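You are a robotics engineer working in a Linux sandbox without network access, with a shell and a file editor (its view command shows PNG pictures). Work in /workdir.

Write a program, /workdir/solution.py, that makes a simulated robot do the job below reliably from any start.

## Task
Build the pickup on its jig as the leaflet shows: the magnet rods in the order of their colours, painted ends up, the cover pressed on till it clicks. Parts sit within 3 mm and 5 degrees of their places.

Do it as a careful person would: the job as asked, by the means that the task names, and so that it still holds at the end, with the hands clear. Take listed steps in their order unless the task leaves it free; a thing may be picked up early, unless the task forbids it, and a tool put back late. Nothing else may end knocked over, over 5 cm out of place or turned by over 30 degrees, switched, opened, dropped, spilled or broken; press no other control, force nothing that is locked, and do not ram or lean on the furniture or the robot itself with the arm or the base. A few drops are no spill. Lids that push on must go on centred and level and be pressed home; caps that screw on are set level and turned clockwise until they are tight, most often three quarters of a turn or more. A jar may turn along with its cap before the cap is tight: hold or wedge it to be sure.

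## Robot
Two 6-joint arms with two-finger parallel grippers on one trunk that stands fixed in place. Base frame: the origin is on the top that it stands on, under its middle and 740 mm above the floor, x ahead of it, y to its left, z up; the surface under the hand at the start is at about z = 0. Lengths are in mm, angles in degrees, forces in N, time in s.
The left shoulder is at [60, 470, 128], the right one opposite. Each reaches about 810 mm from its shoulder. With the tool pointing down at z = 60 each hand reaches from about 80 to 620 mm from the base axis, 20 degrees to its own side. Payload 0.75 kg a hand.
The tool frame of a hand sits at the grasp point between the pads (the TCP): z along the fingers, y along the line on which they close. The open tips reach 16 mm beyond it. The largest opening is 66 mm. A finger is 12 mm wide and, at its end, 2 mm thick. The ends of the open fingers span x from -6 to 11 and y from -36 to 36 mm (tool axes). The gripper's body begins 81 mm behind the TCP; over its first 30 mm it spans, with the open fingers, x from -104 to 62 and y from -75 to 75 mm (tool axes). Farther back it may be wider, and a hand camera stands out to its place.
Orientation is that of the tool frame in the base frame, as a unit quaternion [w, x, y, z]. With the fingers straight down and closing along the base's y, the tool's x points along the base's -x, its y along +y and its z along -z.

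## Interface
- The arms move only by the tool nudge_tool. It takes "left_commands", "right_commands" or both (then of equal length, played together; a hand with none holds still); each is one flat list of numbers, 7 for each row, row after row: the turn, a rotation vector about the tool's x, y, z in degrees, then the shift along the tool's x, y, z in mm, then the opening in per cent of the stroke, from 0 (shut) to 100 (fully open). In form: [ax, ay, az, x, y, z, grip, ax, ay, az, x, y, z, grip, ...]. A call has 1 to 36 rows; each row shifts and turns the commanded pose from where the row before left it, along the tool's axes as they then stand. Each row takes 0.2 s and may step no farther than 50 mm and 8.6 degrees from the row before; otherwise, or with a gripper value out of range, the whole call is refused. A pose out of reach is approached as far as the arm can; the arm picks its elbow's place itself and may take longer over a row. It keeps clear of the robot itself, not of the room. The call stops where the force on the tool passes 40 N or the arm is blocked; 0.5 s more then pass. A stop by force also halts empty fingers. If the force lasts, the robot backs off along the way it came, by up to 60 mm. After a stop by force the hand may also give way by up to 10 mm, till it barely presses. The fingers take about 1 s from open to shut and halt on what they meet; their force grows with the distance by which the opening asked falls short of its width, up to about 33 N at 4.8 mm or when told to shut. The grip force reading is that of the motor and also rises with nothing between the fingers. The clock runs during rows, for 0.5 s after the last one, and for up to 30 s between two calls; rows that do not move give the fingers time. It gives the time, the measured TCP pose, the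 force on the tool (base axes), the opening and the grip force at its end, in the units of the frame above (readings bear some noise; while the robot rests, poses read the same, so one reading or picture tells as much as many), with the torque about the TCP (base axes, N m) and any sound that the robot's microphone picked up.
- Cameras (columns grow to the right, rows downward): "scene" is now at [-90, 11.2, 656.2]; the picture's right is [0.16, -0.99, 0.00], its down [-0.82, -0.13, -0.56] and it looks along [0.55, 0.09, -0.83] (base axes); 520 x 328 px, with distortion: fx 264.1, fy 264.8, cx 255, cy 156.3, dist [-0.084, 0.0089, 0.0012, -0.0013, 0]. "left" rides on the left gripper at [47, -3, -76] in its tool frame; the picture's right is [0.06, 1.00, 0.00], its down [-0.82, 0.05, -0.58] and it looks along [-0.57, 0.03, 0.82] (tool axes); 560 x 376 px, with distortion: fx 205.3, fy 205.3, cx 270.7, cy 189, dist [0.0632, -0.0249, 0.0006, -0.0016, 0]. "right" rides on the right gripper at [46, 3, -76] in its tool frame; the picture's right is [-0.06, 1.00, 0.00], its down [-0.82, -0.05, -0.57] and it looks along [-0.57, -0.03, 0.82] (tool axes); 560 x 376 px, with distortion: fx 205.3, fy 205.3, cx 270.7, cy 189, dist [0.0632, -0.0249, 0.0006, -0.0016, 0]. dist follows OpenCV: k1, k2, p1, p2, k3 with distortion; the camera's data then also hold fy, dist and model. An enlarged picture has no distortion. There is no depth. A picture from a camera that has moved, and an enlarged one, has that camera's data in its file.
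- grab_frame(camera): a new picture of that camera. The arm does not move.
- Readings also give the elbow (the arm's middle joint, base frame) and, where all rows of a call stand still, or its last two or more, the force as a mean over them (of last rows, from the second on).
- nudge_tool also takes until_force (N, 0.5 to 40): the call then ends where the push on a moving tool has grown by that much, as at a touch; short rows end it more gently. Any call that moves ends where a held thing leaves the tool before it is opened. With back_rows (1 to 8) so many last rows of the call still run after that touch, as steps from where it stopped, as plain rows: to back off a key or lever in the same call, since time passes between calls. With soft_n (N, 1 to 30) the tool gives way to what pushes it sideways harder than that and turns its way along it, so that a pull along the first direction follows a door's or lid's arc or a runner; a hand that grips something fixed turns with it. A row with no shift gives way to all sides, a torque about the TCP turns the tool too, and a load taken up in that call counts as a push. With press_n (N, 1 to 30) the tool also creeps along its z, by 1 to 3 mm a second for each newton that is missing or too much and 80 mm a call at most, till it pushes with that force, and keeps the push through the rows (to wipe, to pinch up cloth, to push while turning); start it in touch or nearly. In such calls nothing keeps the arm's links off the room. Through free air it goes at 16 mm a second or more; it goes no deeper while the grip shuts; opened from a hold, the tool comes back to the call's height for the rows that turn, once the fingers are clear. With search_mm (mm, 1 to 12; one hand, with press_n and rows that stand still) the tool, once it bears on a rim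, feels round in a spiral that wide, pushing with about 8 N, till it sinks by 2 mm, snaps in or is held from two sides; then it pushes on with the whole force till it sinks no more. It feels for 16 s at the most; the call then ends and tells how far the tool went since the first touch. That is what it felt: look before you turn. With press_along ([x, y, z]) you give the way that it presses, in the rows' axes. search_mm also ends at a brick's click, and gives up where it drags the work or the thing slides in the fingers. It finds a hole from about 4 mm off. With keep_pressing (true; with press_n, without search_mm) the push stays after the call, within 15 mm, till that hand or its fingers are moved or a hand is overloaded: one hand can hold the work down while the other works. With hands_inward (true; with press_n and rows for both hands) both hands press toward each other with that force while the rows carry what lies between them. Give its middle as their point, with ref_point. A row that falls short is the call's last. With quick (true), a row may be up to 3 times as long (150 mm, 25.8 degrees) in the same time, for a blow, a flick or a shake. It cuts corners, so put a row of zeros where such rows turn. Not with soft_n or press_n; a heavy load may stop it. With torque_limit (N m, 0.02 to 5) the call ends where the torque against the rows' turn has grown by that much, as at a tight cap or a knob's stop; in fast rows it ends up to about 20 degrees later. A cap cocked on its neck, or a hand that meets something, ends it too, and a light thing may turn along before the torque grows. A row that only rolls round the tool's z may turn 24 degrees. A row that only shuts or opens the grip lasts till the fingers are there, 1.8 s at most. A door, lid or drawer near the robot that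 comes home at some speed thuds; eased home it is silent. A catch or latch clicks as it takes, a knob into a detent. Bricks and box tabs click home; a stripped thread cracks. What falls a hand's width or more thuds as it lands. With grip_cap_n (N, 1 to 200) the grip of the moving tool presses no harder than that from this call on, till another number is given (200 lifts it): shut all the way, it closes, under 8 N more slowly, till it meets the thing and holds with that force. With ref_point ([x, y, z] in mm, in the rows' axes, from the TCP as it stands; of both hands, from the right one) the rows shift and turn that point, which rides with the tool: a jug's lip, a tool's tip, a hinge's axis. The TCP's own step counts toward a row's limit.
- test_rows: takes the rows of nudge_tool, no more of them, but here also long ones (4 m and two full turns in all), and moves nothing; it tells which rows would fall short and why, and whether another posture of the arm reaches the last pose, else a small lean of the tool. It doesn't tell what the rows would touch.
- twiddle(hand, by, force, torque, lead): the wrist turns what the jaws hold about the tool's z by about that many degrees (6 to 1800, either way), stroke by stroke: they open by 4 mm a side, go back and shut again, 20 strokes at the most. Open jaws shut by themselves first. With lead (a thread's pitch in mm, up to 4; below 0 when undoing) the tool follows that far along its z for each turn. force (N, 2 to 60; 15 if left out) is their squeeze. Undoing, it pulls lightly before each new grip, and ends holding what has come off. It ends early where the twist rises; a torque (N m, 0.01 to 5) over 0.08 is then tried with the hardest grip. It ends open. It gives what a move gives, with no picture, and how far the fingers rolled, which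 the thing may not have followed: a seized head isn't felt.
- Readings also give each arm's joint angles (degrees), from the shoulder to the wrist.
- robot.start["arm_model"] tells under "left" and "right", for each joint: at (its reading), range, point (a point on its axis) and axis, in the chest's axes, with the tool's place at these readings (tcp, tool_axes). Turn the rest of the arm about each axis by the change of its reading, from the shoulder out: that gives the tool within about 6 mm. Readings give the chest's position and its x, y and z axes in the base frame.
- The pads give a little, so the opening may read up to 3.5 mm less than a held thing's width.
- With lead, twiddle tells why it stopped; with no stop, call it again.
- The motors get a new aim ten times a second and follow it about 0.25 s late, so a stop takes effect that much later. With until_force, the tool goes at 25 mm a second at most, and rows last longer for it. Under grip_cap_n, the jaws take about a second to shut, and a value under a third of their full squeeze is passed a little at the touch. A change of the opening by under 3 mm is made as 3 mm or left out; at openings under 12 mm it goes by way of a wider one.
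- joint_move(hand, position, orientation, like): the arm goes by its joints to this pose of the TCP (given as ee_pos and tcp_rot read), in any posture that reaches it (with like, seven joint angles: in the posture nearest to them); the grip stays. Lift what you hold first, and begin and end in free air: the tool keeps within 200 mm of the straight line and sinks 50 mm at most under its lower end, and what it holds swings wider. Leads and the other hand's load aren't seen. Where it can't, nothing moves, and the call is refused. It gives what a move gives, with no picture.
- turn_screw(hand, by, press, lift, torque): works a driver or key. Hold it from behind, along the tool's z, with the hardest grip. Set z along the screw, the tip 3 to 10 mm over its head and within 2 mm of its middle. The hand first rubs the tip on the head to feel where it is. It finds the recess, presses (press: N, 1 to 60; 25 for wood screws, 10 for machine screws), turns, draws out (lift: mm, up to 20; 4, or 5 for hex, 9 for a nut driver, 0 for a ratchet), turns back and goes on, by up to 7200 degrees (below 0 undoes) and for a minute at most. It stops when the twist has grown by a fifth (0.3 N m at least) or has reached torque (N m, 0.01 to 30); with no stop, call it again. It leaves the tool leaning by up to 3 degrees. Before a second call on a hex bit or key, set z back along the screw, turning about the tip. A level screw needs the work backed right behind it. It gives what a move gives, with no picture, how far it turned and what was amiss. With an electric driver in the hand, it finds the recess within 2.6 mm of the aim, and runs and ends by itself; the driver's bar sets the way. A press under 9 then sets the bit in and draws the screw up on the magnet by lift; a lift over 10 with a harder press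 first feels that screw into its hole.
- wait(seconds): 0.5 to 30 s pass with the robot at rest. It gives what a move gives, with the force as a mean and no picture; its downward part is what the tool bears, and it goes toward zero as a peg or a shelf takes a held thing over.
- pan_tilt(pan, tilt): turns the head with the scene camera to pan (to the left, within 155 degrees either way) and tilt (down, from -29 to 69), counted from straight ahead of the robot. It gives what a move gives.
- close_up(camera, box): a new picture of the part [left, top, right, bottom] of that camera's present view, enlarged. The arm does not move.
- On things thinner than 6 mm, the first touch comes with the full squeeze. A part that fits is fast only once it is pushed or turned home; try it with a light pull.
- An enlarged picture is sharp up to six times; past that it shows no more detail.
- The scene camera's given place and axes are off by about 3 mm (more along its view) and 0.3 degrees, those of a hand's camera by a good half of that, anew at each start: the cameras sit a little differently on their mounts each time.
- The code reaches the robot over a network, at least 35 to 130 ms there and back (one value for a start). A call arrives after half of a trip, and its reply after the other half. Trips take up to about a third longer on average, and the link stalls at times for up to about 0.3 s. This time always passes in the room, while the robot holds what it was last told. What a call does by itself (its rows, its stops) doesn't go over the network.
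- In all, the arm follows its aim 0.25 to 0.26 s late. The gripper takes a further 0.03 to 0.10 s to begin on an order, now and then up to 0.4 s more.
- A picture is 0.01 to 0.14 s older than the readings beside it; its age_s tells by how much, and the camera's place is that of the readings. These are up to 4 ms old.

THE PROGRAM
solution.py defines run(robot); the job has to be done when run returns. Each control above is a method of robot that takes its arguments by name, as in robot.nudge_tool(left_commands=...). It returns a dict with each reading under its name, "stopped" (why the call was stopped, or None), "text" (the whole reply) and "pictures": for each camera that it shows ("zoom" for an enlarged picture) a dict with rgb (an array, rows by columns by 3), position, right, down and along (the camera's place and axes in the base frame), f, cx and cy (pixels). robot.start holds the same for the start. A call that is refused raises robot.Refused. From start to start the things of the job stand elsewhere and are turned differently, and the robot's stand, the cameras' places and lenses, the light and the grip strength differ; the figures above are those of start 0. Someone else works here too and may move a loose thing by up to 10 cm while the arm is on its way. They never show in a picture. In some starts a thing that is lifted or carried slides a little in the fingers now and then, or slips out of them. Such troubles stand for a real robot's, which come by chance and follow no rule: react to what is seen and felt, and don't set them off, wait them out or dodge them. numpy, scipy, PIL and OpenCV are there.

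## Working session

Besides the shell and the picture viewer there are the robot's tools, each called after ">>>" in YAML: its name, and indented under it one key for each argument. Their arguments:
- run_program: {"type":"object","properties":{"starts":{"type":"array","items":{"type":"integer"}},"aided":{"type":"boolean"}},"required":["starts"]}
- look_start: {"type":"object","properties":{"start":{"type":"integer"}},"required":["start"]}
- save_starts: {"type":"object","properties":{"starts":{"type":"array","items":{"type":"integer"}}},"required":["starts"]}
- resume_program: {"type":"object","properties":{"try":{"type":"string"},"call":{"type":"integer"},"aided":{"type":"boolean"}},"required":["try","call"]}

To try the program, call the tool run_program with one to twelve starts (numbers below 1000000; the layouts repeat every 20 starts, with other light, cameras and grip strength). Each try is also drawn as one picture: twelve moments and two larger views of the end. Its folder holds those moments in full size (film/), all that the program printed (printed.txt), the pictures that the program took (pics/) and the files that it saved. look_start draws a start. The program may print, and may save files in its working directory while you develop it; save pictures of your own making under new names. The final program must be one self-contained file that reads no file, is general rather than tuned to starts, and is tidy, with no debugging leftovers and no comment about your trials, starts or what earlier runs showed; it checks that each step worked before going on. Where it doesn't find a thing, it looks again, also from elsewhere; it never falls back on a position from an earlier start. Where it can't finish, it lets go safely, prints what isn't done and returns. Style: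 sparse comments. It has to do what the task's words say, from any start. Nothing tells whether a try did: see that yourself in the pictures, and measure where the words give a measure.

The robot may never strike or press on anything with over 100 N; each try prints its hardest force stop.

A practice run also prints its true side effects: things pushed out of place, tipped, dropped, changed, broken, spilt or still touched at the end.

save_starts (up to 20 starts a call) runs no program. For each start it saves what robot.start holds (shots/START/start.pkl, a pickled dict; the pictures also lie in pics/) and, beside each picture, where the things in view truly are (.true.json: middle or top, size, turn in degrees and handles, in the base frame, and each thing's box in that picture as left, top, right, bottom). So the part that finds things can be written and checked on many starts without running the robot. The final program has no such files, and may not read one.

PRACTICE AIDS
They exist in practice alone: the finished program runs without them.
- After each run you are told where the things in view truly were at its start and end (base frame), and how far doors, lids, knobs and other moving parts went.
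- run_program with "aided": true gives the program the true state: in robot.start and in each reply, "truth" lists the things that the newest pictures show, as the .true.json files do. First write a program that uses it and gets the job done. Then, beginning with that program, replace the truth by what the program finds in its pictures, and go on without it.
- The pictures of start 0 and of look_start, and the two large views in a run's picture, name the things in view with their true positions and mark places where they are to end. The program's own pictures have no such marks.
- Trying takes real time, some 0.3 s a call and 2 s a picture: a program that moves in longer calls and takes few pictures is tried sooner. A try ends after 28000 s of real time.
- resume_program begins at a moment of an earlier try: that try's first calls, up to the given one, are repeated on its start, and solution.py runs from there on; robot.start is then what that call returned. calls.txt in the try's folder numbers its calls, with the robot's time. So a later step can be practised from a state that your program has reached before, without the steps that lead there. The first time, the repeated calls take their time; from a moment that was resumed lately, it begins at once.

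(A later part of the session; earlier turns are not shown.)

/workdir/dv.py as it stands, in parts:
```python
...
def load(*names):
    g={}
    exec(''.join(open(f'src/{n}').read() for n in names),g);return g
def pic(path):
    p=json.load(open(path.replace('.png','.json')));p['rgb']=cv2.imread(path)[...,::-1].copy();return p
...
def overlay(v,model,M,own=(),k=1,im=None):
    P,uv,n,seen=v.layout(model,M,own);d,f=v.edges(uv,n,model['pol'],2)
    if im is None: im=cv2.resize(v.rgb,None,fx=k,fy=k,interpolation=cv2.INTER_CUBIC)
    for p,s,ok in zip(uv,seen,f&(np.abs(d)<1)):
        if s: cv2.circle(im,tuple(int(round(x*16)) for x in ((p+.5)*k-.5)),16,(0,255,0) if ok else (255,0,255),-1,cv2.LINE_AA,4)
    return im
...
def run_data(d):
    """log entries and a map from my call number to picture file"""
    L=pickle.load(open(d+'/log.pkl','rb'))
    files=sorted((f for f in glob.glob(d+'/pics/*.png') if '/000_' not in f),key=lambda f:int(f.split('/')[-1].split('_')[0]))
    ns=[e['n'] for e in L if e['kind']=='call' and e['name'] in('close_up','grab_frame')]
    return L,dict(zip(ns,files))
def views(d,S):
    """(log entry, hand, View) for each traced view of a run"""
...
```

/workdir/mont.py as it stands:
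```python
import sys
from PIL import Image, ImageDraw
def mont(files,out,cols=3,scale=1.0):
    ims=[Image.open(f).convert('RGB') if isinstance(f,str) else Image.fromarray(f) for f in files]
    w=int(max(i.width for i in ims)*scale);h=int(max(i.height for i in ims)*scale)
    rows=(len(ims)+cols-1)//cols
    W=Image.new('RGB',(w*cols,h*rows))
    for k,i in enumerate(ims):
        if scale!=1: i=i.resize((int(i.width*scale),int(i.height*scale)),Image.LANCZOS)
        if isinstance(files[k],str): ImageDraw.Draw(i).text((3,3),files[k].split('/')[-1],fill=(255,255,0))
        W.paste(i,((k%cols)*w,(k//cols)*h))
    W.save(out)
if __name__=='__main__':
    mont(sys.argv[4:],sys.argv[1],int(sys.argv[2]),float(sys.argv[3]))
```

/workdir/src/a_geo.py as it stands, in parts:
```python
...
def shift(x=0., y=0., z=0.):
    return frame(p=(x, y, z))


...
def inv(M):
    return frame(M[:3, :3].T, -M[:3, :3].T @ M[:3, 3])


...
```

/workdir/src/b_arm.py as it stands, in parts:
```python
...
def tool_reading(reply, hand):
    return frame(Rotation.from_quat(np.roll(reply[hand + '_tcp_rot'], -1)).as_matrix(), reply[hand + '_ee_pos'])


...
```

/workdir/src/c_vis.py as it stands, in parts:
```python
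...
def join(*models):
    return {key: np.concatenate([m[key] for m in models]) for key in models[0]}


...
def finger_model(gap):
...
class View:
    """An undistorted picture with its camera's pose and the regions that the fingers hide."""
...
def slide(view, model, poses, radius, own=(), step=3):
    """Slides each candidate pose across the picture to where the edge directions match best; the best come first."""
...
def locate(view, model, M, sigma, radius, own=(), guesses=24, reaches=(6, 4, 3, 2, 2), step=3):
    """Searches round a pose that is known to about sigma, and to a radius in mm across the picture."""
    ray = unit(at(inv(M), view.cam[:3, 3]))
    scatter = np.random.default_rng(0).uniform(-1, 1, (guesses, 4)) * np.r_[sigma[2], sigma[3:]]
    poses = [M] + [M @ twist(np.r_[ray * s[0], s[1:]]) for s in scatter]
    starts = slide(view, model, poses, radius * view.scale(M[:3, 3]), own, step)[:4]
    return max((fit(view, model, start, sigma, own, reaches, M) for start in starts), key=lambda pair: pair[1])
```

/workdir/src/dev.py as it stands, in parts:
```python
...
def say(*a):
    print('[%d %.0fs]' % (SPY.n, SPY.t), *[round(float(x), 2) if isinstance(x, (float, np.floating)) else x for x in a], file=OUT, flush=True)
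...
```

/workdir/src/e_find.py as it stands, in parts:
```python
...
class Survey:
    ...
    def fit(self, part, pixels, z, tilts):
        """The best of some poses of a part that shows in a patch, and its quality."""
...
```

View /tmp/m.jpg

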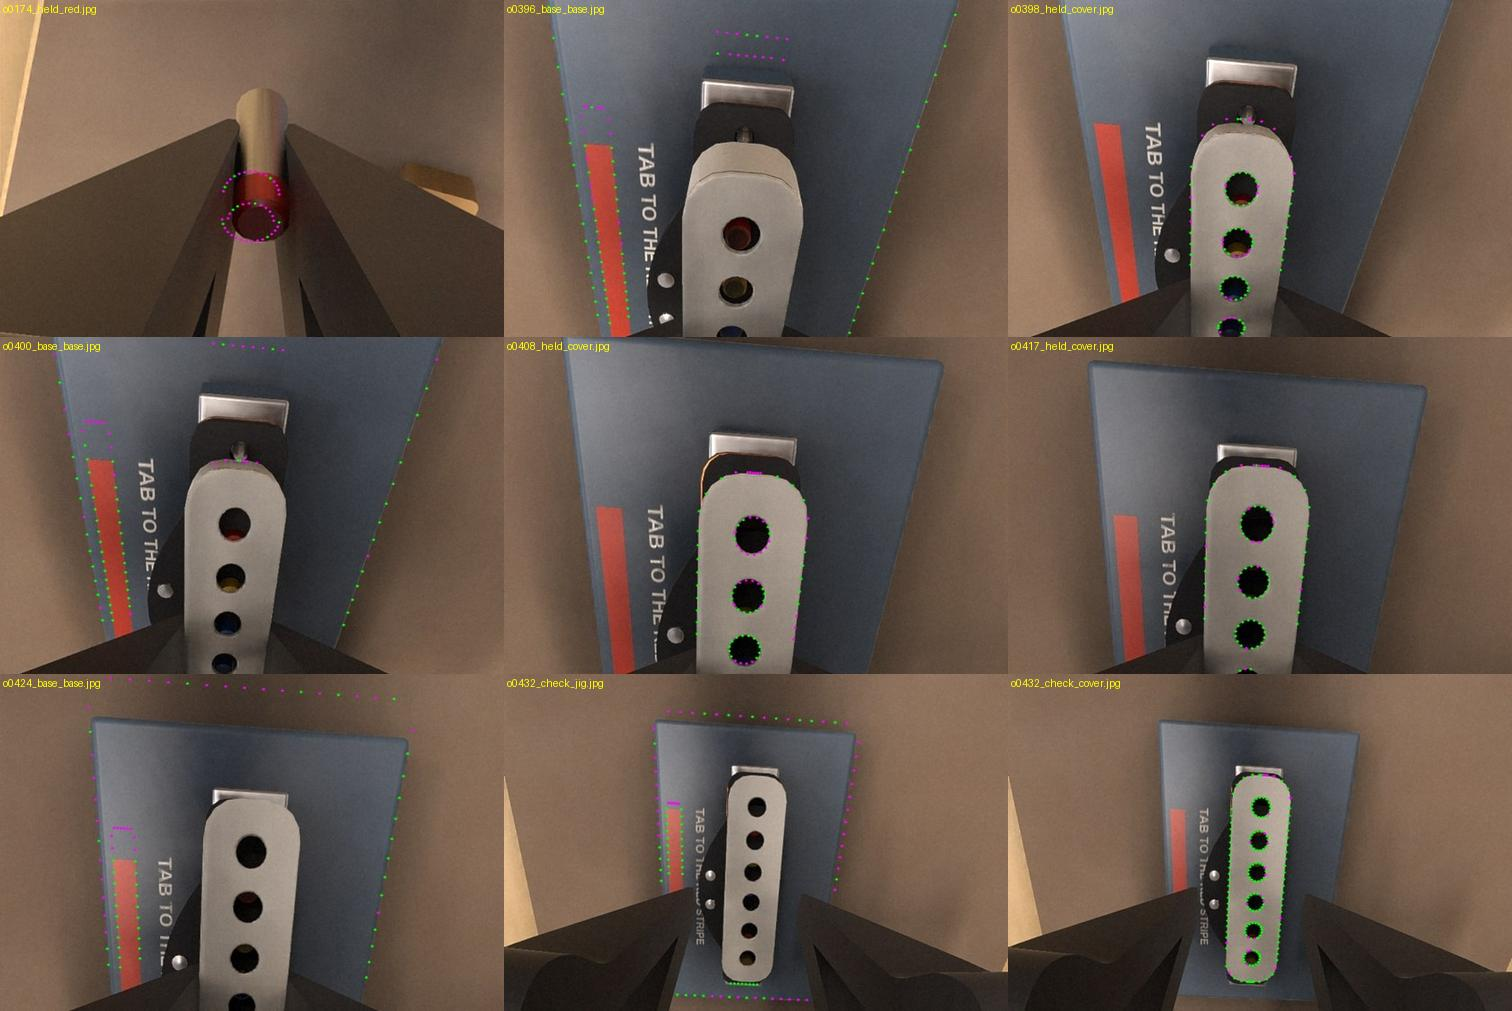

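```bash
cd /workdir/runs/017_start110 && python3 ../../mont.py /tmp/m.jpg 3 0.9 o0059_check_jig.jpg o0077_base_base.jpg o0079_base_base.jpg o0094_base_base.jpg o0115_base_base.jpg o0136_base_base.jpg o0147_base_base.jpg o0155_base_base.jpg o0160_check_jig.jpg; head -40 say.txt | cut -c1-170; ls | grep -v '^o0'
```

```text
[14 5s] survey plate [-1.99  2.48 -4.83 -0.   -0.    0.13] 0.67
[15 5s] survey bobbin [  1.16  -5.54  -1.62  -0.    -0.02 179.83] 0.78
[16 5s] survey cover [-2.81 -2.22 -2.11 -0.01  0.01  0.03] 0.9
[16 5s] SURVEY red[140, -25, 9]0 red[384, 17, 0]0 yel[118, -195, 9]0 yel[161, -72, 9]0 blu[249, -80, 9]0 blu[189, -176, 9]0 pla[180, 209, 18]0 bob[317, 135, 9]0 cov[348, 
[17 5s] PLAN plate [179.87 208.73  18.  ] 4.21 left 180.0 12 0 180.0
[19 11s] fingers [-2.2   2.05 -0.72  0.    0.    0.  ] 0.44
[20 11s] jig jig [-0.93  3.44 -1.99 -0.43  1.47 -0.99] 0.83
[20 11s] offset [ 0.39 -1.18  1.53  0.11 -1.72  1.12  0.7  -0.8  -0.13] 0.69
[22 13s] jig jig [ 0.15  0.97  0.09  0.46  0.18 -0.12] 0.75
[22 13s] offset [ 0.45 -1.28  1.71  0.16 -1.88  1.33  0.49 -0.9  -0.03] 0.97
[24 16s] jig jig [-0.04 -1.7   0.11 -0.24  0.25 -0.09] 0.84
[24 16s] offset [ 0.56 -1.35  1.83 -0.03 -2.06  1.74  0.07 -1.03  0.18] 2.23
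[27 21s] see plate [-0.46  0.28 -5.61 -0.11  1.    0.05] 0.8
[29 23s] see plate [ 0.    0.41  1.36  0.19 -0.35 -0.11] 0.77
[30 26s] trim [-0.66 -0.4 ] 1.45 -0.31
[31 27s] trim [-0.72  0.54] 1.07 -0.26
[32 28s] trim [-0.61  0.66] 1.04 -0.2
[33 30s] trim [-0.44  0.49] 1.16 -0.09
[35 31s] see plate [-0.56  0.43  0.89 -0.   -0.22 -0.21] 0.75
[35 31s] grasp miss [-0.09  1.05 -0.35  0.2  -0.44 -0.42]
[36 33s] gap 18.7
[39 38s] held plate [ 0.76 -0.72  0.22 -0.55  0.12  0.4 ] 0.73
[42 42s] held plate [-0.94 -0.05 -0.78 -0.16  1.02 -0.3 ] 0.71
[42 42s] base base [ 0.68 -1.27  0.93  0.32 -0.11 -0.02] 0.96
[44 44s] held plate [ 0.36  0.21  1.19  0.24 -0.49  0.05] 0.7
[44 44s] base base [ 0.48 -0.19  0.41 -0.01 -0.07 -0.06] 0.96
[44 44s] trim [-1.03 -1.02] 2.75 -0.41
[45 46s] trim [-0.32 -0.58] 2.57 -0.27
[46 47s] trim [-0.32 -0.58] 2.57 -0.27
[47 48s] trim [0.3  0.43] 2.78 -0.09
[49 51s] held plate [ 0.57 -0.13  1.5   0.02  0.47 -0.06] 0.66
[49 51s] base base [-0.14 -0.05 -0.01  0.07 -0.02 -0.1 ] 0.89
[49 51s] PECK plate [-0.47  1.26  1.47  0.75  0.16 -0.16]
[51 52s] held plate [0.22 0.01 0.14 0.03 0.24 0.  ] 0.61
[51 52s] base base [ 0.47  0.17  0.11  0.04 -0.07 -0.01] 0.99
[51 52s] trim [ 0.32 -1.27] 4.67 -0.01
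[52 54s] trim [ 0.34 -0.33] 4.59 -0.17
[54 57s] held plate [-0.17 -0.11 -0.73 -0.3   0.02  0.14] 0.77
[54 57s] base base [-0.29 -0.3  -0.18 -0.12  0.02  0.12] 0.93
[54 57s] PECK plate [ 0.34  0.03 -7.72 -0.13 -0.01  0.23]
brief.txt
calls.txt
film
film.png
log.pkl
pics
printed.txt
say.txt
solution.py
```

View /tmp/m.jpg

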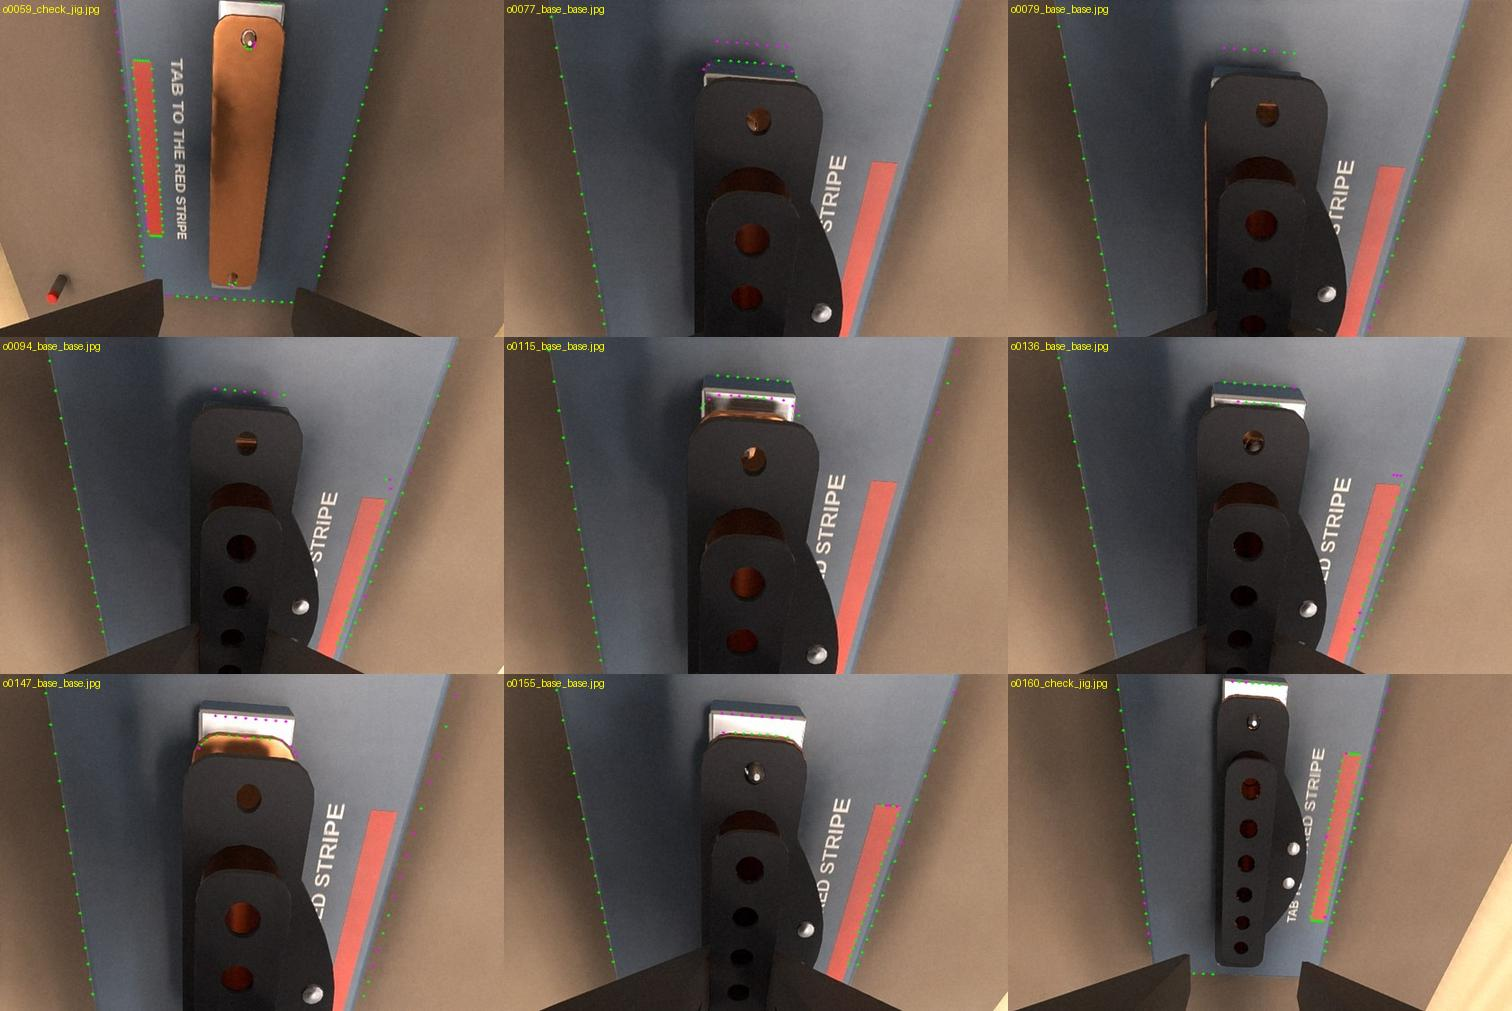

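```bash
cd /workdir && grep -H fingers runs/01[67]_*/say.txt | cut -c6-120; cat > fm.py <<'E'
from dv import *
import types
S=types.SimpleNamespace(**load('a_geo.py','b_arm.py','c_vis.py','d_parts.py','e_find.py'))
import re
out=[]
for d in sorted(glob.glob('runs/017_*')):
    L,P=run_data(d)
    for l in open(d+'/say.txt'):
        m=re.match(r'\[(\d+) \d+s\] fingers.* ([\d.]+)$',l)
        if m and float(m[2])<.85:
            im=cv2.imread(P[int(m[1])]);f='/tmp/f_%s_%s_%s.jpg'%(d[-3:],m[1],m[2]);cv2.imwrite(f,im);out.append(f)
print(out)
E
python3 fm.py
```

```text
016_start100/say.txt:[19 10s] fingers [ 1.23 -1.74  0.84 -0.05 -0.01  0.08] 0.95
016_start100/say.txt:[177 240s] fingers [-2.72  0.74  1.67  0.02  0.01 -0.04] 0.76
016_start101/say.txt:[19 9s] fingers [-1.85 -0.11 -0.22  0.01  0.    0.02] 0.96
016_start101/say.txt:[84 102s] fingers [-1.27  2.15 -0.9  -0.03  0.    0.  ] 0.89
016_start102/say.txt:[19 9s] fingers [-1.38  0.07  1.09 -0.01  0.    0.03] 0.95
016_start102/say.txt:[181 223s] fingers [-1.76 -0.43 -1.54 -0.05 -0.    0.05] 0.93
016_start103/say.txt:[19 10s] fingers [-0.15 -1.54 -0.04  0.06  0.   -0.06] 0.96
016_start103/say.txt:[91 120s] fingers [-2.67  0.42  0.32  0.   -0.   -0.03] 0.95
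016_start104/say.txt:[19 10s] fingers [-1.57  0.62  1.19 -0.   -0.    0.03] 0.89
016_start104/say.txt:[172 230s] fingers [-0.14  0.53  0.42 -0.02  0.01 -0.01] 0.91
016_start107/say.txt:[20 10s] fingers [ 2.39  0.12 -3.24  0.01 -0.    0.03] 0.98
016_start107/say.txt:[150 189s] fingers [-1.26 -0.49 -0.76 -0.01  0.   -0.02] 0.89
017_start105/say.txt:[19 10s] fingers [-0.86 -0.65  0.12  0.06 -0.   -0.09] 0.88
017_start105/say.txt:[92 114s] fingers [-5.32 -1.03  1.07  0.03 -0.   -0.04] 0.84
017_start106/say.txt:[21 9s] fingers [-0.5  -0.34 -0.64  0.07  0.   -0.11] 0.85
017_start106/say.txt:[148 192s] fingers [-0.66 -1.08  0.96 -0.01  0.   -0.03] 0.95
017_start108/say.txt:[21 10s] fingers [-0.72 -1.2  -0.62  0.02  0.    0.01] 0.82
017_start108/say.txt:[54 57s] fingers [ 0.06  1.69  3.16  0.04  0.   -0.06] 0.85
017_start109/say.txt:[19 10s] fingers [-2.44  0.36  3.67  0.01 -0.    0.03] 0.9
017_start109/say.txt:[53 58s] fingers [-0.36 -1.79  2.41  0.05 -0.   -0.06] 0.83
017_start110/say.txt:[19 11s] fingers [-2.2   2.05 -0.72  0.    0.    0.  ] 0.44
017_start110/say.txt:[191 242s] fingers [-1.42 -3.87 -0.49 -0.04  0.    0.04] 0.82
017_start111/say.txt:[19 11s] fingers [-2.09  0.24  2.17  0.    0.01  0.03] 0.95
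017_start111/say.txt:[54 61s] fingers [ 1.11 -1.26 -3.22 -0.04  0.    0.05] 0.91
017_start112/say.txt:[19 11s] fingers [-0.24  0.56  0.58 -0.06 -0.    0.1 ] 0.91
017_start112/say.txt:[82 112s] fingers [ 1.09 -0.2   1.88  0.02 -0.   -0.06] 0.98
017_start113/say.txt:[19 11s] fingers [-1.29 -0.85  0.4  -0.04  0.    0.07] 0.93
017_start113/say.txt:[137 182s] fingers [-0.72  0.49  2.7  -0.04  0.01  0.04] 0.97
017_start114/say.txt:[19 10s] fingers [ 2.42  0.43 -0.82 -0.02  0.01  0.07] 0.96
017_start114/say.txt:[82 104s] fingers [ 1.93  0.85 -2.43 -0.01  0.01 -0.02] 0.87
017_start115/say.txt:[19 10s] fingers [-0.55 -1.01 -0.08  0.07  0.   -0.08] 0.98
017_start115/say.txt:[52 58s] fingers [ 2.86  1.02 -0.46  0.01  0.01 -0.02] 0.88
017_start116/say.txt:[22 10s] fingers [ 0.44 -0.08 -2.37  0.06  0.   -0.08] 0.8
017_start116/say.txt:[58 60s] fingers [-0.67  1.82 -0.17 -0.04 -0.    0.04] 0.84
017_start119/say.txt:[19 11s] fingers [-0.15  0.06  2.31 -0.02  0.01  0.03] 0.86
017_start119/say.txt:[109 140s] fingers [-0.33 -2.59 -0.03  0.03 -0.01 -0.06] 0.89
['/tmp/f_105_92_0.84.jpg', '/tmp/f_108_21_0.82.jpg', '/tmp/f_109_53_0.83.jpg', '/tmp/f_110_19_0.44.jpg', '/tmp/f_110_191_0.82.jpg', '/tmp/f_116_22_0.8.jpg', '/tmp/f_116_58_0.84.jpg']
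```

```bash
cd /workdir && cat > fm.py <<'E'
from dv import *
import types,re
S=types.SimpleNamespace(**load('a_geo.py','b_arm.py','c_vis.py','d_parts.py','e_find.py'))
out=[]
def cases(pat='runs/01[7-9]_*'):
    for d in sorted(glob.glob(pat)):
        L,P=run_data(d);C={e['n']:e for e in L if e['kind']=='call'}
        for l in open(d+'/say.txt'):
            m=re.match(r'\[(\d+) \d+s\] fingers.* ([\d.]+)$',l)
            if m:
                n=int(m[1]);hand=C[n]['args']['camera'];r=C[n]['reply']
                if hand+'_ee_pos' not in r: r=C[n-1]['reply']
                v=S.View(pic(P[n]));v.tool=S.tool_reading(r,hand)
                yield d,n,v,r[hand+'_finger_gap'],float(m[2])
if __name__=='__main__':
  for d,n,v,gap,q in cases():
    if q<.85:
        model=S.finger_model(gap)
        M,qq=S.fit(v,model,S.slide(v,model,[v.tool],30)[0],(3,3,3,.1,.1,.1),prior=v.tool)
        im=overlay(v,model,M);f='/tmp/f_%s_%s_%.2f.jpg'%(d[-3:],n,qq);cv2.imwrite(f,im[...,::-1]);out.append(f)
  import os;os.system('python3 mont.py /tmp/m.jpg 3 .9 '+' '.join(out[:6]))
E
python3 fm.py
```

```text
(no output)
```

View /tmp/m.jpg

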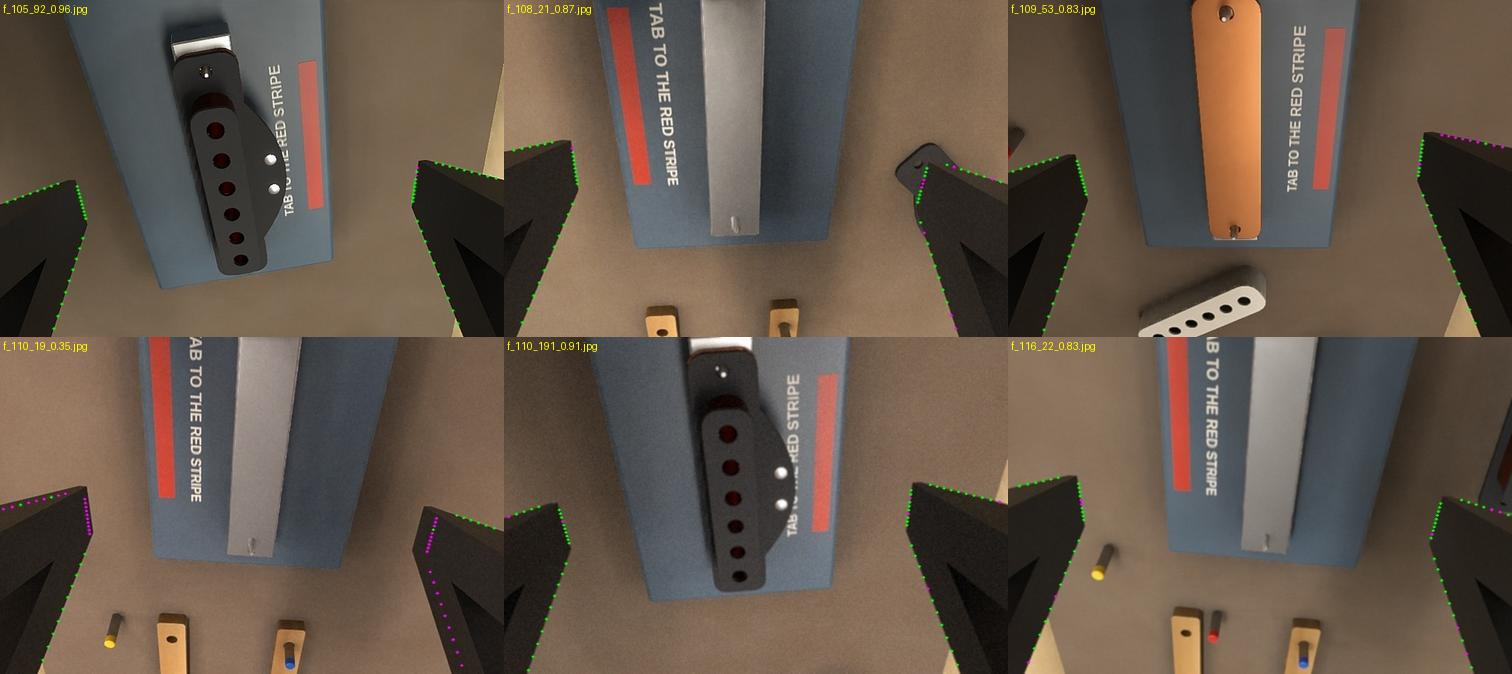

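```bash
cd /workdir && cat > fm2.py <<'E'
from fm import *
rng=np.random.default_rng(1)
for d,n,v,gap,q in cases('runs/01[67]_*'):
    model=S.finger_model(gap);cam0=v.cam.copy();res=[]
    for k in range(6):
        v.cam=S.shift(*rng.uniform(-4,4,3)*(k>0))@cam0
        M,qq=S.locate(v,model,v.tool,(6,6,8,.1,.1,.1),10,guesses=16,reaches=(8,6,4,3,2,2))
        res.append(np.r_[(S.inv(M)@v.cam)[:3,3],qq])
    res=np.array(res);print(d[-3:],n,q,res.mean(0),np.ptp(res,axis=0))
E
python3 fm2.py
```

```text
100 19 0.95 [ 45.13  -1.75 -76.96   0.72] [0.01 0.01 0.03 0.02]
100 177 0.76 [ 49.26   3.26 -77.86   0.98] [0.01 0.01 0.02 0.03]
101 19 0.96 [ 47.91  -3.19 -76.41   0.99] [0.   0.   0.01 0.04]
101 84 0.89 [ 47.77   2.05 -75.46   0.93] [0.01 0.01 0.01 0.04]
102 19 0.95 [ 48.71  -3.12 -77.52   0.98] [0.01 0.01 0.01 0.05]
102 181 0.93 [ 47.09   3.55 -74.77   0.9 ] [0.01 0.01 0.07 0.06]
103 19 0.96 [ 46.83  -1.52 -76.45   0.98] [0.   0.   0.01 0.02]
103 91 0.95 [ 48.43   1.92 -76.59   0.99] [0.   0.   0.01 0.04]
104 19 0.89 [ 47.77  -3.59 -77.54   0.94] [0.02 0.01 0.02 0.04]
104 172 0.91 [ 47.33   2.73 -76.59   0.94] [0.01 0.01 0.02 0.05]
107 20 0.98 [ 44.62  -3.23 -73.33   0.99] [0.01 0.01 0.01 0.02]
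107 150 0.89 [ 46.82   4.1  -75.69   0.98] [0.01 0.01 0.01 0.04]
105 19 0.88 [ 47.69  -1.49 -76.88   0.93] [0.04 0.04 0.13 0.04]
105 92 0.84 [ 50.91   2.81 -77.14   0.99] [0.01 0.01 0.01 0.04]
106 21 0.85 [ 46.21  -2.52 -75.65   0.88] [0.02 0.03 0.03 0.05]
106 148 0.95 [ 47.97   4.35 -77.45   0.99] [0.01 0.01 0.02 0.02]
108 21 0.82 [ 46.55  -2.   -75.65   0.88] [0.01 0.01 0.01 0.05]
108 54 0.85 [ 47.28   1.58 -78.9    0.71] [0.06 0.03 0.25 0.12]
109 19 0.9 [ 48.83  -2.86 -79.97   0.9 ] [0.04 0.01 0.02 0.03]
109 53 0.83 [ 47.02   3.81 -78.53   0.83] [0.   0.01 0.04 0.05]
110 19 0.44 [ 50.58  -3.1  -80.71   0.97] [0.01 0.   0.02 0.  ]
110 191 0.82 [ 48.58   5.97 -75.42   0.92] [0.01 0.   0.03 0.04]
111 19 0.95 [ 49.21  -2.59 -78.51   0.97] [0.03 0.01 0.01 0.05]
111 54 0.91 [ 45.07   2.82 -73.09   0.89] [0.01 0.01 0.02 0.06]
112 19 0.91 [ 46.31  -3.25 -77.24   1.  ] [0.   0.   0.01 0.  ]
112 82 0.98 [ 45.98   2.59 -78.03   1.  ] [0.01 0.   0.02 0.  ]
113 19 0.93 [ 48.    -2.17 -76.83   0.92] [0.04 0.02 0.04 0.05]
113 137 0.97 [ 46.2    2.78 -78.79   0.99] [0.01 0.   0.01 0.03]
114 19 0.96 [ 43.44  -3.44 -76.02   0.93] [0.03 0.02 0.03 0.04]
114 82 0.87 [ 44.68   3.03 -73.83   0.94] [0.01 0.01 0.02 0.05]
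115 19 0.98 [ 47.06  -2.39 -76.03   0.99] [0.   0.   0.01 0.02]
115 52 0.88 [ 43.99   2.34 -75.46   0.97] [0.02 0.   0.01 0.05]
116 22 0.8 [ 46.55  -2.99 -74.7    0.91] [0.01 0.01 0.02 0.04]
116 58 0.84 [ 46.23   1.57 -76.07   0.87] [0.03 0.01 0.02 0.05]
119 19 0.86 [ 46.88  -1.96 -78.96   0.83] [0.01 0.01 0.03 0.03]
119 109 0.89 [ 46.58   3.8  -76.32   0.95] [0.01 0.01 0.03 0.04]
```

```bash
cd /workdir && for d in runs/017_*; do echo -n "${d: -3}: "; awk '/PLAN/{p=$4" h"$(NF);f=1} /base base/&&f{f=0; s=$0; sub(/.*base base /,"",s); split(s,a,/[][ ]+/); printf "%s(%.1f %.1f %.1f q%s) ", substr(p,1,2) substr(p,index(p," h")+2,1), a[2],a[3],a[4],substr($NF,2,3)}' $d/say.txt; echo; done; sed -n '/PLAN bobbin/,/CHECK bob/p' runs/017_start115/say.txt | grep -v trim | cut -c1-120
```

```text
105: pl1(-0.1 -0.6 0.3 q.93) bo1(-0.4 0.2 0.3 q.78) re0(-1.6 -0.3 1.3 q.77) re1(-0.5 0.1 0.5 q.78) ye0(-1.0 -0.6 0.3 q.68) ye0(1.6 -0.7 0.5 q.7) bl0(0.1 -0.1 0.7 q.66) bl0(1.6 -0.2 0.3 q.67) co1(-0.4 0.2 0.3 q.82) 
106: pl1(0.4 0.5 0.7 q.85) bo0(1.6 1.2 0.5 q.63) re1(-0.8 -0.8 -0.4 q.6) re1(0.4 0.4 -0.0 q.74) ye0(-0.3 -1.2 0.2 q.77) ye0(-1.5 0.9 -0.1 q.75) bl0(0.8 -0.5 0.2 q.75) bl0(0.7 -0.1 0.6 q.75) co1(-0.2 -0.1 -0.3 q.79) 
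108: pl1(0.6 0.2 -0.0 q.92) bo1(0.1 -0.1 0.3 q.8) re0(-2.4 -2.7 -1.0 q.62) re0(0.2 1.2 -0.2 q.58) ye0(-1.2 -1.5 -0.2 q.65) ye1(0.2 -0.3 -0.0 q.74) bl0(0.2 0.0 -0.1 q.6) bl0(-0.2 0.2 -0.2 q.67) co1(-0.8 0.1 0.3 q.72) 
109: pl1(-0.5 -0.1 0.1 q.93) bo0(-0.1 0.1 0.6 q.88) re0(-0.8 1.1 0.7 q.67) re0(2.7 -1.1 -0.1 q.71) ye0(-1.0 0.8 0.4 q.69) ye0(2.4 -0.2 0.1 q.72) bl0(0.2 0.1 0.5 q.64) bl0(1.1 0.2 0.3 q.65) co1(-0.1 0.2 0.4 q.76) 
110: pl1(0.7 -1.3 0.9 q.96) bo0(-2.3 0.0 1.8 q.47) re0(-1.5 -0.8 0.5 q.67) re0(0.6 0.6 -0.6 q.62) ye0(-0.4 -0.3 -0.1 q.64) ye0(0.4 0.0 -1.0 q.62) bl0(-0.6 -0.2 -0.1 q.6) bl0(0.1 -0.3 0.3 q.62) co1(0.8 -0.3 -1.0 q.63) co0(1.3 -0.4 0.3 q.72) 
111: pl1(-0.5 0.1 -0.0 q.95) bo0(0.1 -0.0 0.6 q.8) re0(0.5 0.4 0.1 q.73) re0(0.2 0.0 -0.3 q.64) ye0(-0.7 0.1 0.1 q.67) ye0(0.7 -0.4 -0.4 q.67) bl0(0.5 0.1 0.5 q.65) bl0(0.6 0.2 0.4 q.64) co0(0.5 0.1 -0.1 q.82) 
112: pl1(-0.5 -0.5 -0.1 q.96) bo1(-1.3 0.1 0.2 q.78) re0(0.1 -0.3 1.7 q.7) re0(-0.3 -0.2 0.3 q.64) ye0(0.9 -0.2 0.2 q.75) ye0(0.8 -0.4 -0.5 q.72) bl0(0.4 -0.1 0.4 q.65) bl0(-0.1 -0.4 0.3 q.7) co1(-0.0 -0.3 0.3 q.86) 
113: pl1(-0.3 0.6 -0.3 q.82) bo1(-0.3 0.3 -0.0 q.67) re1(0.2 0.2 0.1 q.52) re1(-0.4 -0.4 -1.3 q.68) ye0(-0.8 -0.1 -0.2 q.78) ye0(0.2 -1.0 -1.1 q.75) bl0(0.2 0.0 0.3 q.76) bl0(0.0 -0.5 -0.4 q.72) co1(-0.1 0.0 -0.1 q.76) 
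114: pl1(0.3 0.2 0.7 q.87) bo1(-0.2 0.4 0.2 q.78) re0(-0.4 -1.1 -1.4 q.63) re0(-0.4 -0.3 0.5 q.59) ye0(-0.2 -1.0 -0.8 q.63) ye0(0.3 0.0 0.1 q.58) bl0(0.2 -0.8 -0.6 q.61) bl0(0.5 -0.4 -0.2 q.64) co0(0.9 -0.5 0.3 q.68) 
115: pl1(-0.3 0.5 0.2 q.95) bo0(1.4 -0.2 0.7 q.68) re0(-1.4 -1.0 0.1 q.71) re0(-0.2 -0.7 -0.2 q.71) ye0(-0.7 -1.1 0.7 q.73) ye0(1.0 -0.7 -0.5 q.78) bl0(-0.4 -1.5 0.4 q.68) bl0(0.5 -0.4 -0.2 q.71) co1(-0.5 -0.6 0.2 q.78) 
116: pl1(0.0 0.8 0.4 q.83) bo0(-0.1 -1.0 1.1 q.77) re0(0.3 -1.2 -0.5 q.63) re0(0.3 -0.3 0.8 q.6) ye0(-0.0 -1.1 -0.6 q.67) ye0(0.0 -0.0 -0.8 q.6) bl0(-0.5 -0.6 0.4 q.65) bl0(0.5 -0.7 0.0 q.61) co1(-0.5 0.0 -0.2 q.73) 
119: pl1(-0.1 -0.1 -0.0 q.92) bo1(-0.1 0.2 0.0 q.88) re1(-0.5 0.9 -0.1 q.63) re0(-0.6 -0.2 1.3 q.66) ye0(0.1 -0.3 0.3 q.68) ye1(-0.1 -1.0 -0.4 q.76) bl0(-0.4 -0.0 0.3 q.7) bl0(0.9 -0.1 0.4 q.64) co0(1.0 -0.2 0.4 q.72) 
[49 50s] PLAN bobbin [417.99  -3.46   9.  ] 7.22 right 0.0 12 0 0.0
[52 58s] fingers [ 2.86  1.02 -0.46  0.01  0.01 -0.02] 0.88
[53 58s] jig jig [18.1   5.38 -4.15 -0.35  0.31  4.31] 0.36
[55 61s] jig jig [18.59 -0.45 -8.37  3.59 -2.29  2.46] 0.49
[57 65s] jig jig [13.04  4.98 -4.99  1.06 -5.08  2.55] 0.71
[57 65s] offset [-0.44 -1.47  1.83  3.09 -4.07  1.24  0.89  1.55  0.1 ] 1.63
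[59 67s] jig jig [ 1.01 -0.11 -1.54  0.57  1.4  -0.3 ] 0.55
[59 67s] offset [-0.36 -0.53  0.04  2.98 -2.38  1.47  0.88  2.19 -0.03] 2.38
[61 69s] jig jig [-0.08 -0.79 -3.18  0.74 -0.61  0.04] 0.62
[61 69s] offset [-0.57 -0.58  0.01  3.37 -2.43  1.25  0.95  2.79 -0.08] 3.72
[64 74s] see bobbin [-2.51 -5.49  3.46  1.43  0.77 -0.01] 0.76
[66 76s] see bobbin [ 0.16 -1.33  0.4  -0.17 -0.05  0.02] 0.76
[70 81s] see bobbin [ 0.07 -0.28 -0.03  0.25  0.03  0.11] 0.77
[70 81s] grasp miss [ 0.49 -0.19  0.43 -0.04  0.13  0.06]
[71 83s] gap 13.2
[74 87s] held bobbin [ 0.63  0.09  0.44 -0.1  -0.81 -0.04] 0.71
[77 92s] held bobbin [-0.07 -0.02  0.45  0.16  1.6  -0.06] 0.78
[77 92s] base base [ 1.43 -0.17  0.72 -0.08 -0.34  0.36] 0.68
[79 94s] held bobbin [-0.09  0.03  0.28  0.51  1.27  0.01] 0.68
[79 94s] base base [-0.07 -0.62  0.1  -0.01 -0.05  0.04] 0.59
[85 101s] held bobbin [ 0.13 -0.02 -0.86 -0.37 -1.95  0.02] 0.64
[85 101s] base base [ 0.24 -0.03  0.33 -0.01 -0.02  0.07] 0.47
[85 101s] PECK bobbin [-2.96 -1.54 -5.09 -0.33 -0.39 -0.03]
[87 103s] held bobbin [-0.11 -0.02  0.19 -0.13  0.48 -0.02] 0.65
[87 103s] base base [-0.19  0.18  0.03  0.   -0.    0.04] 0.47
[87 103s] PECK bobbin [-2.81 -1.54 -4.91 -0.55  0.18 -0.17]
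[89 105s] held bobbin [ 0.03 -0.01  0.24  0.02  0.29  0.12] 0.66
[89 105s] base base [-0.2  -0.18 -0.32 -0.   -0.   -0.07] 0.52
[92 108s] held bobbin [-0.07  0.05  0.34  0.31  1.29 -0.02] 0.63
[92 108s] base base [-0.1   0.19  0.26  0.   -0.05  0.  ] 0.54
[92 108s] PECK bobbin [-0.14  0.58  1.59  0.1   1.82 -0.09]
[94 110s] held bobbin [ 0.1  -0.01 -0.25 -0.33 -1.2  -0.12] 0.7
[94 110s] base base [ 0.15 -0.21 -0.35 -0.01 -0.06 -0.05] 0.58
[100 117s] held bobbin [-0.17 -0.02  0.07 -0.    1.2   0.12] 0.68
[100 117s] base base [ 0.12  0.35  0.03 -0.03 -0.01  0.01] 0.48
[100 117s] PECK bobbin [-2.82  0.99  1.37 -0.34  0.69 -0.11]
[102 118s] held bobbin [-0.01 -0.   -0.12 -0.12 -0.1   0.01] 0.67
[102 118s] base base [-0.45  0.07  0.14 -0.    0.07  0.07] 0.38
[108 124s] held bobbin [-0.12 -0.02  0.36  0.28  1.52  0.12] 0.66
[108 124s] base base [ 0.21 -0.21  0.03 -0.01  0.03 -0.07] 0.61
[108 124s] PECK bobbin [-1.36  0.02  1.58 -0.27  1.76 -0.05]
[110 126s] held bobbin [-0.02  0.02 -0.02 -0.09  0.03 -0.09] 0.69
[110 126s] base base [-0.22  0.19 -0.19  0.01 -0.03 -0.04] 0.41
[116 133s] held bobbin [-0.16 -0.01 -0.26 -0.12  0.2  -0.  ] 0.7
[116 133s] base base [-0.16  0.16  0.4   0.   -0.02 -0.03] 0.49
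[116 133s] PECK bobbin [-1.22 -0.19  1.33 -0.93  0.84 -0.04]
[120 138s] held bobbin [ 0.19  0.05 -0.48  0.14 -1.29  0.01] 0.64
[123 142s] held bobbin [-0.02 -0.02  0.74  0.04  0.9  -0.13] 0.73
[123 142s] base base [-2.11 -0.06  1.62  0.14  0.11 -0.02] 0.75
[125 144s] held bobbin [ 0.01  0.02  0.19  0.15  0.98 -0.02] 0.67
[125 144s] base base [-0.14 -0.59 -0.1   0.02  0.05 -0.03] 0.81
[129 148s] held bobbin [-0.09 -0.02 -0.13 -0.07  0.14  0.03] 0.68
[129 148s] base base [-0.1  -0.47  0.25 -0.01  0.   -0.03] 0.7
[129 148s] PECK bobbin [-0.2  -0.65 -5.12 -0.72  0.89 -0.25]
[134 155s] check jig [ 0.64  1.37 -0.37  0.62 -0.91 -0.1 ] 0.79
[134 155s] check bobbin [-0.51 -0.51 -0.39  0.95  0.56 -0.21] 0.66
[134 155s] CHECK bobbin 1.55 0.66
```

```bash
cd /workdir/runs/017_start115 && python3 ../../mont.py /tmp/m.jpg 3 0.9 o0053_jig_jig.jpg o0055_jig_jig.jpg o0059_jig_jig.jpg o0077_base_base.jpg o0085_base_base.jpg o0092_base_base.jpg o0108_base_base.jpg o0123_base_base.jpg o0129_base_base.jpg; sed -n '/^\[79 /,/^\[92 /p' say.txt | cut -c1-140
```

```text
[79 94s] held bobbin [-0.09  0.03  0.28  0.51  1.27  0.01] 0.68
[79 94s] base base [-0.07 -0.62  0.1  -0.01 -0.05  0.04] 0.59
[79 94s] trim [-1.48 -0.09] 5.58 -0.19
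[80 96s] trim [0.46 0.84] 4.4 -0.15
[81 96s] trim [0.13 0.66] 4.46 -0.17
[82 97s] trim [-1.03 -0.32] 4.43 -0.14
[85 101s] held bobbin [ 0.13 -0.02 -0.86 -0.37 -1.95  0.02] 0.64
[85 101s] base base [ 0.24 -0.03  0.33 -0.01 -0.02  0.07] 0.47
[85 101s] PECK bobbin [-2.96 -1.54 -5.09 -0.33 -0.39 -0.03]
[87 103s] held bobbin [-0.11 -0.02  0.19 -0.13  0.48 -0.02] 0.65
[87 103s] base base [-0.19  0.18  0.03  0.   -0.    0.04] 0.47
[87 103s] PECK bobbin [-2.81 -1.54 -4.91 -0.55  0.18 -0.17]
[89 105s] held bobbin [ 0.03 -0.01  0.24  0.02  0.29  0.12] 0.66
[89 105s] base base [-0.2  -0.18 -0.32 -0.   -0.   -0.07] 0.52
[89 105s] trim [-1.13 -0.34] 4.2 -0.11
[90 106s] trim [-0.54 -0.13] 4.24 -0.14
[92 108s] held bobbin [-0.07  0.05  0.34  0.31  1.29 -0.02] 0.63
```

View /tmp/m.jpg

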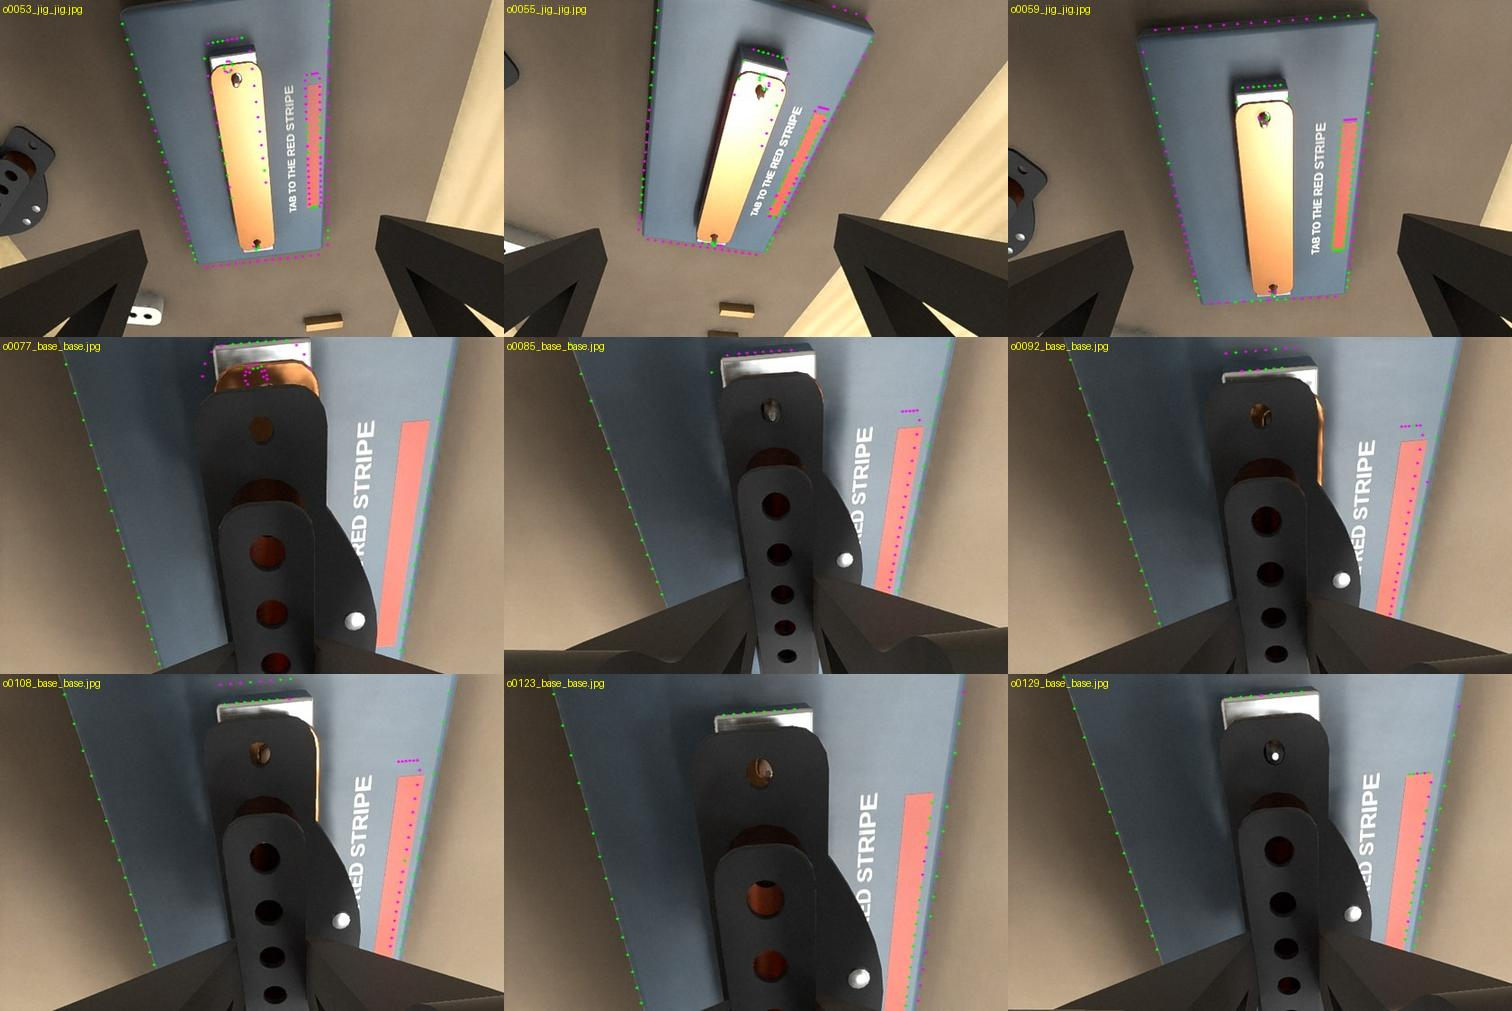

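```bash
cd /workdir && cat > jc.py <<'E'
from dv import *
import types,copy,os
S=types.SimpleNamespace(**load('a_geo.py','b_arm.py','c_vis.py','d_parts.py','e_find.py'))
def warm(v):
    w=copy.copy(v);c=np.log(np.maximum(v.img,0)+8);w.img=(60*(c[...,:1]-c[...,2:]))
    return w
out=[]
for d,ns in (('runs/017_start115',(53,55,85)),('runs/017_start110',(77,396,432)),('runs/017_start105',(20,93)),('runs/017_start116',(23,))):
    for e,h,v in views(d,S):
        if e['n'] in ns and e['name'].split('_')[1] in('jig','base'):
            c=warm(v).img[...,0];f='/tmp/c_%s_%d.jpg'%(d[-3:],e['n']);cv2.imwrite(f,np.clip(128+c*2,0,255));out.append(f)
os.system('python3 mont.py /tmp/m.jpg 3 .8 '+' '.join(out))
E
python3 jc.py
```

```text
[ WARN:0@0.562] global loadsave.cpp:1063 imwrite_ Unsupported depth image for selected encoder is fallbacked to CV_8U.
```

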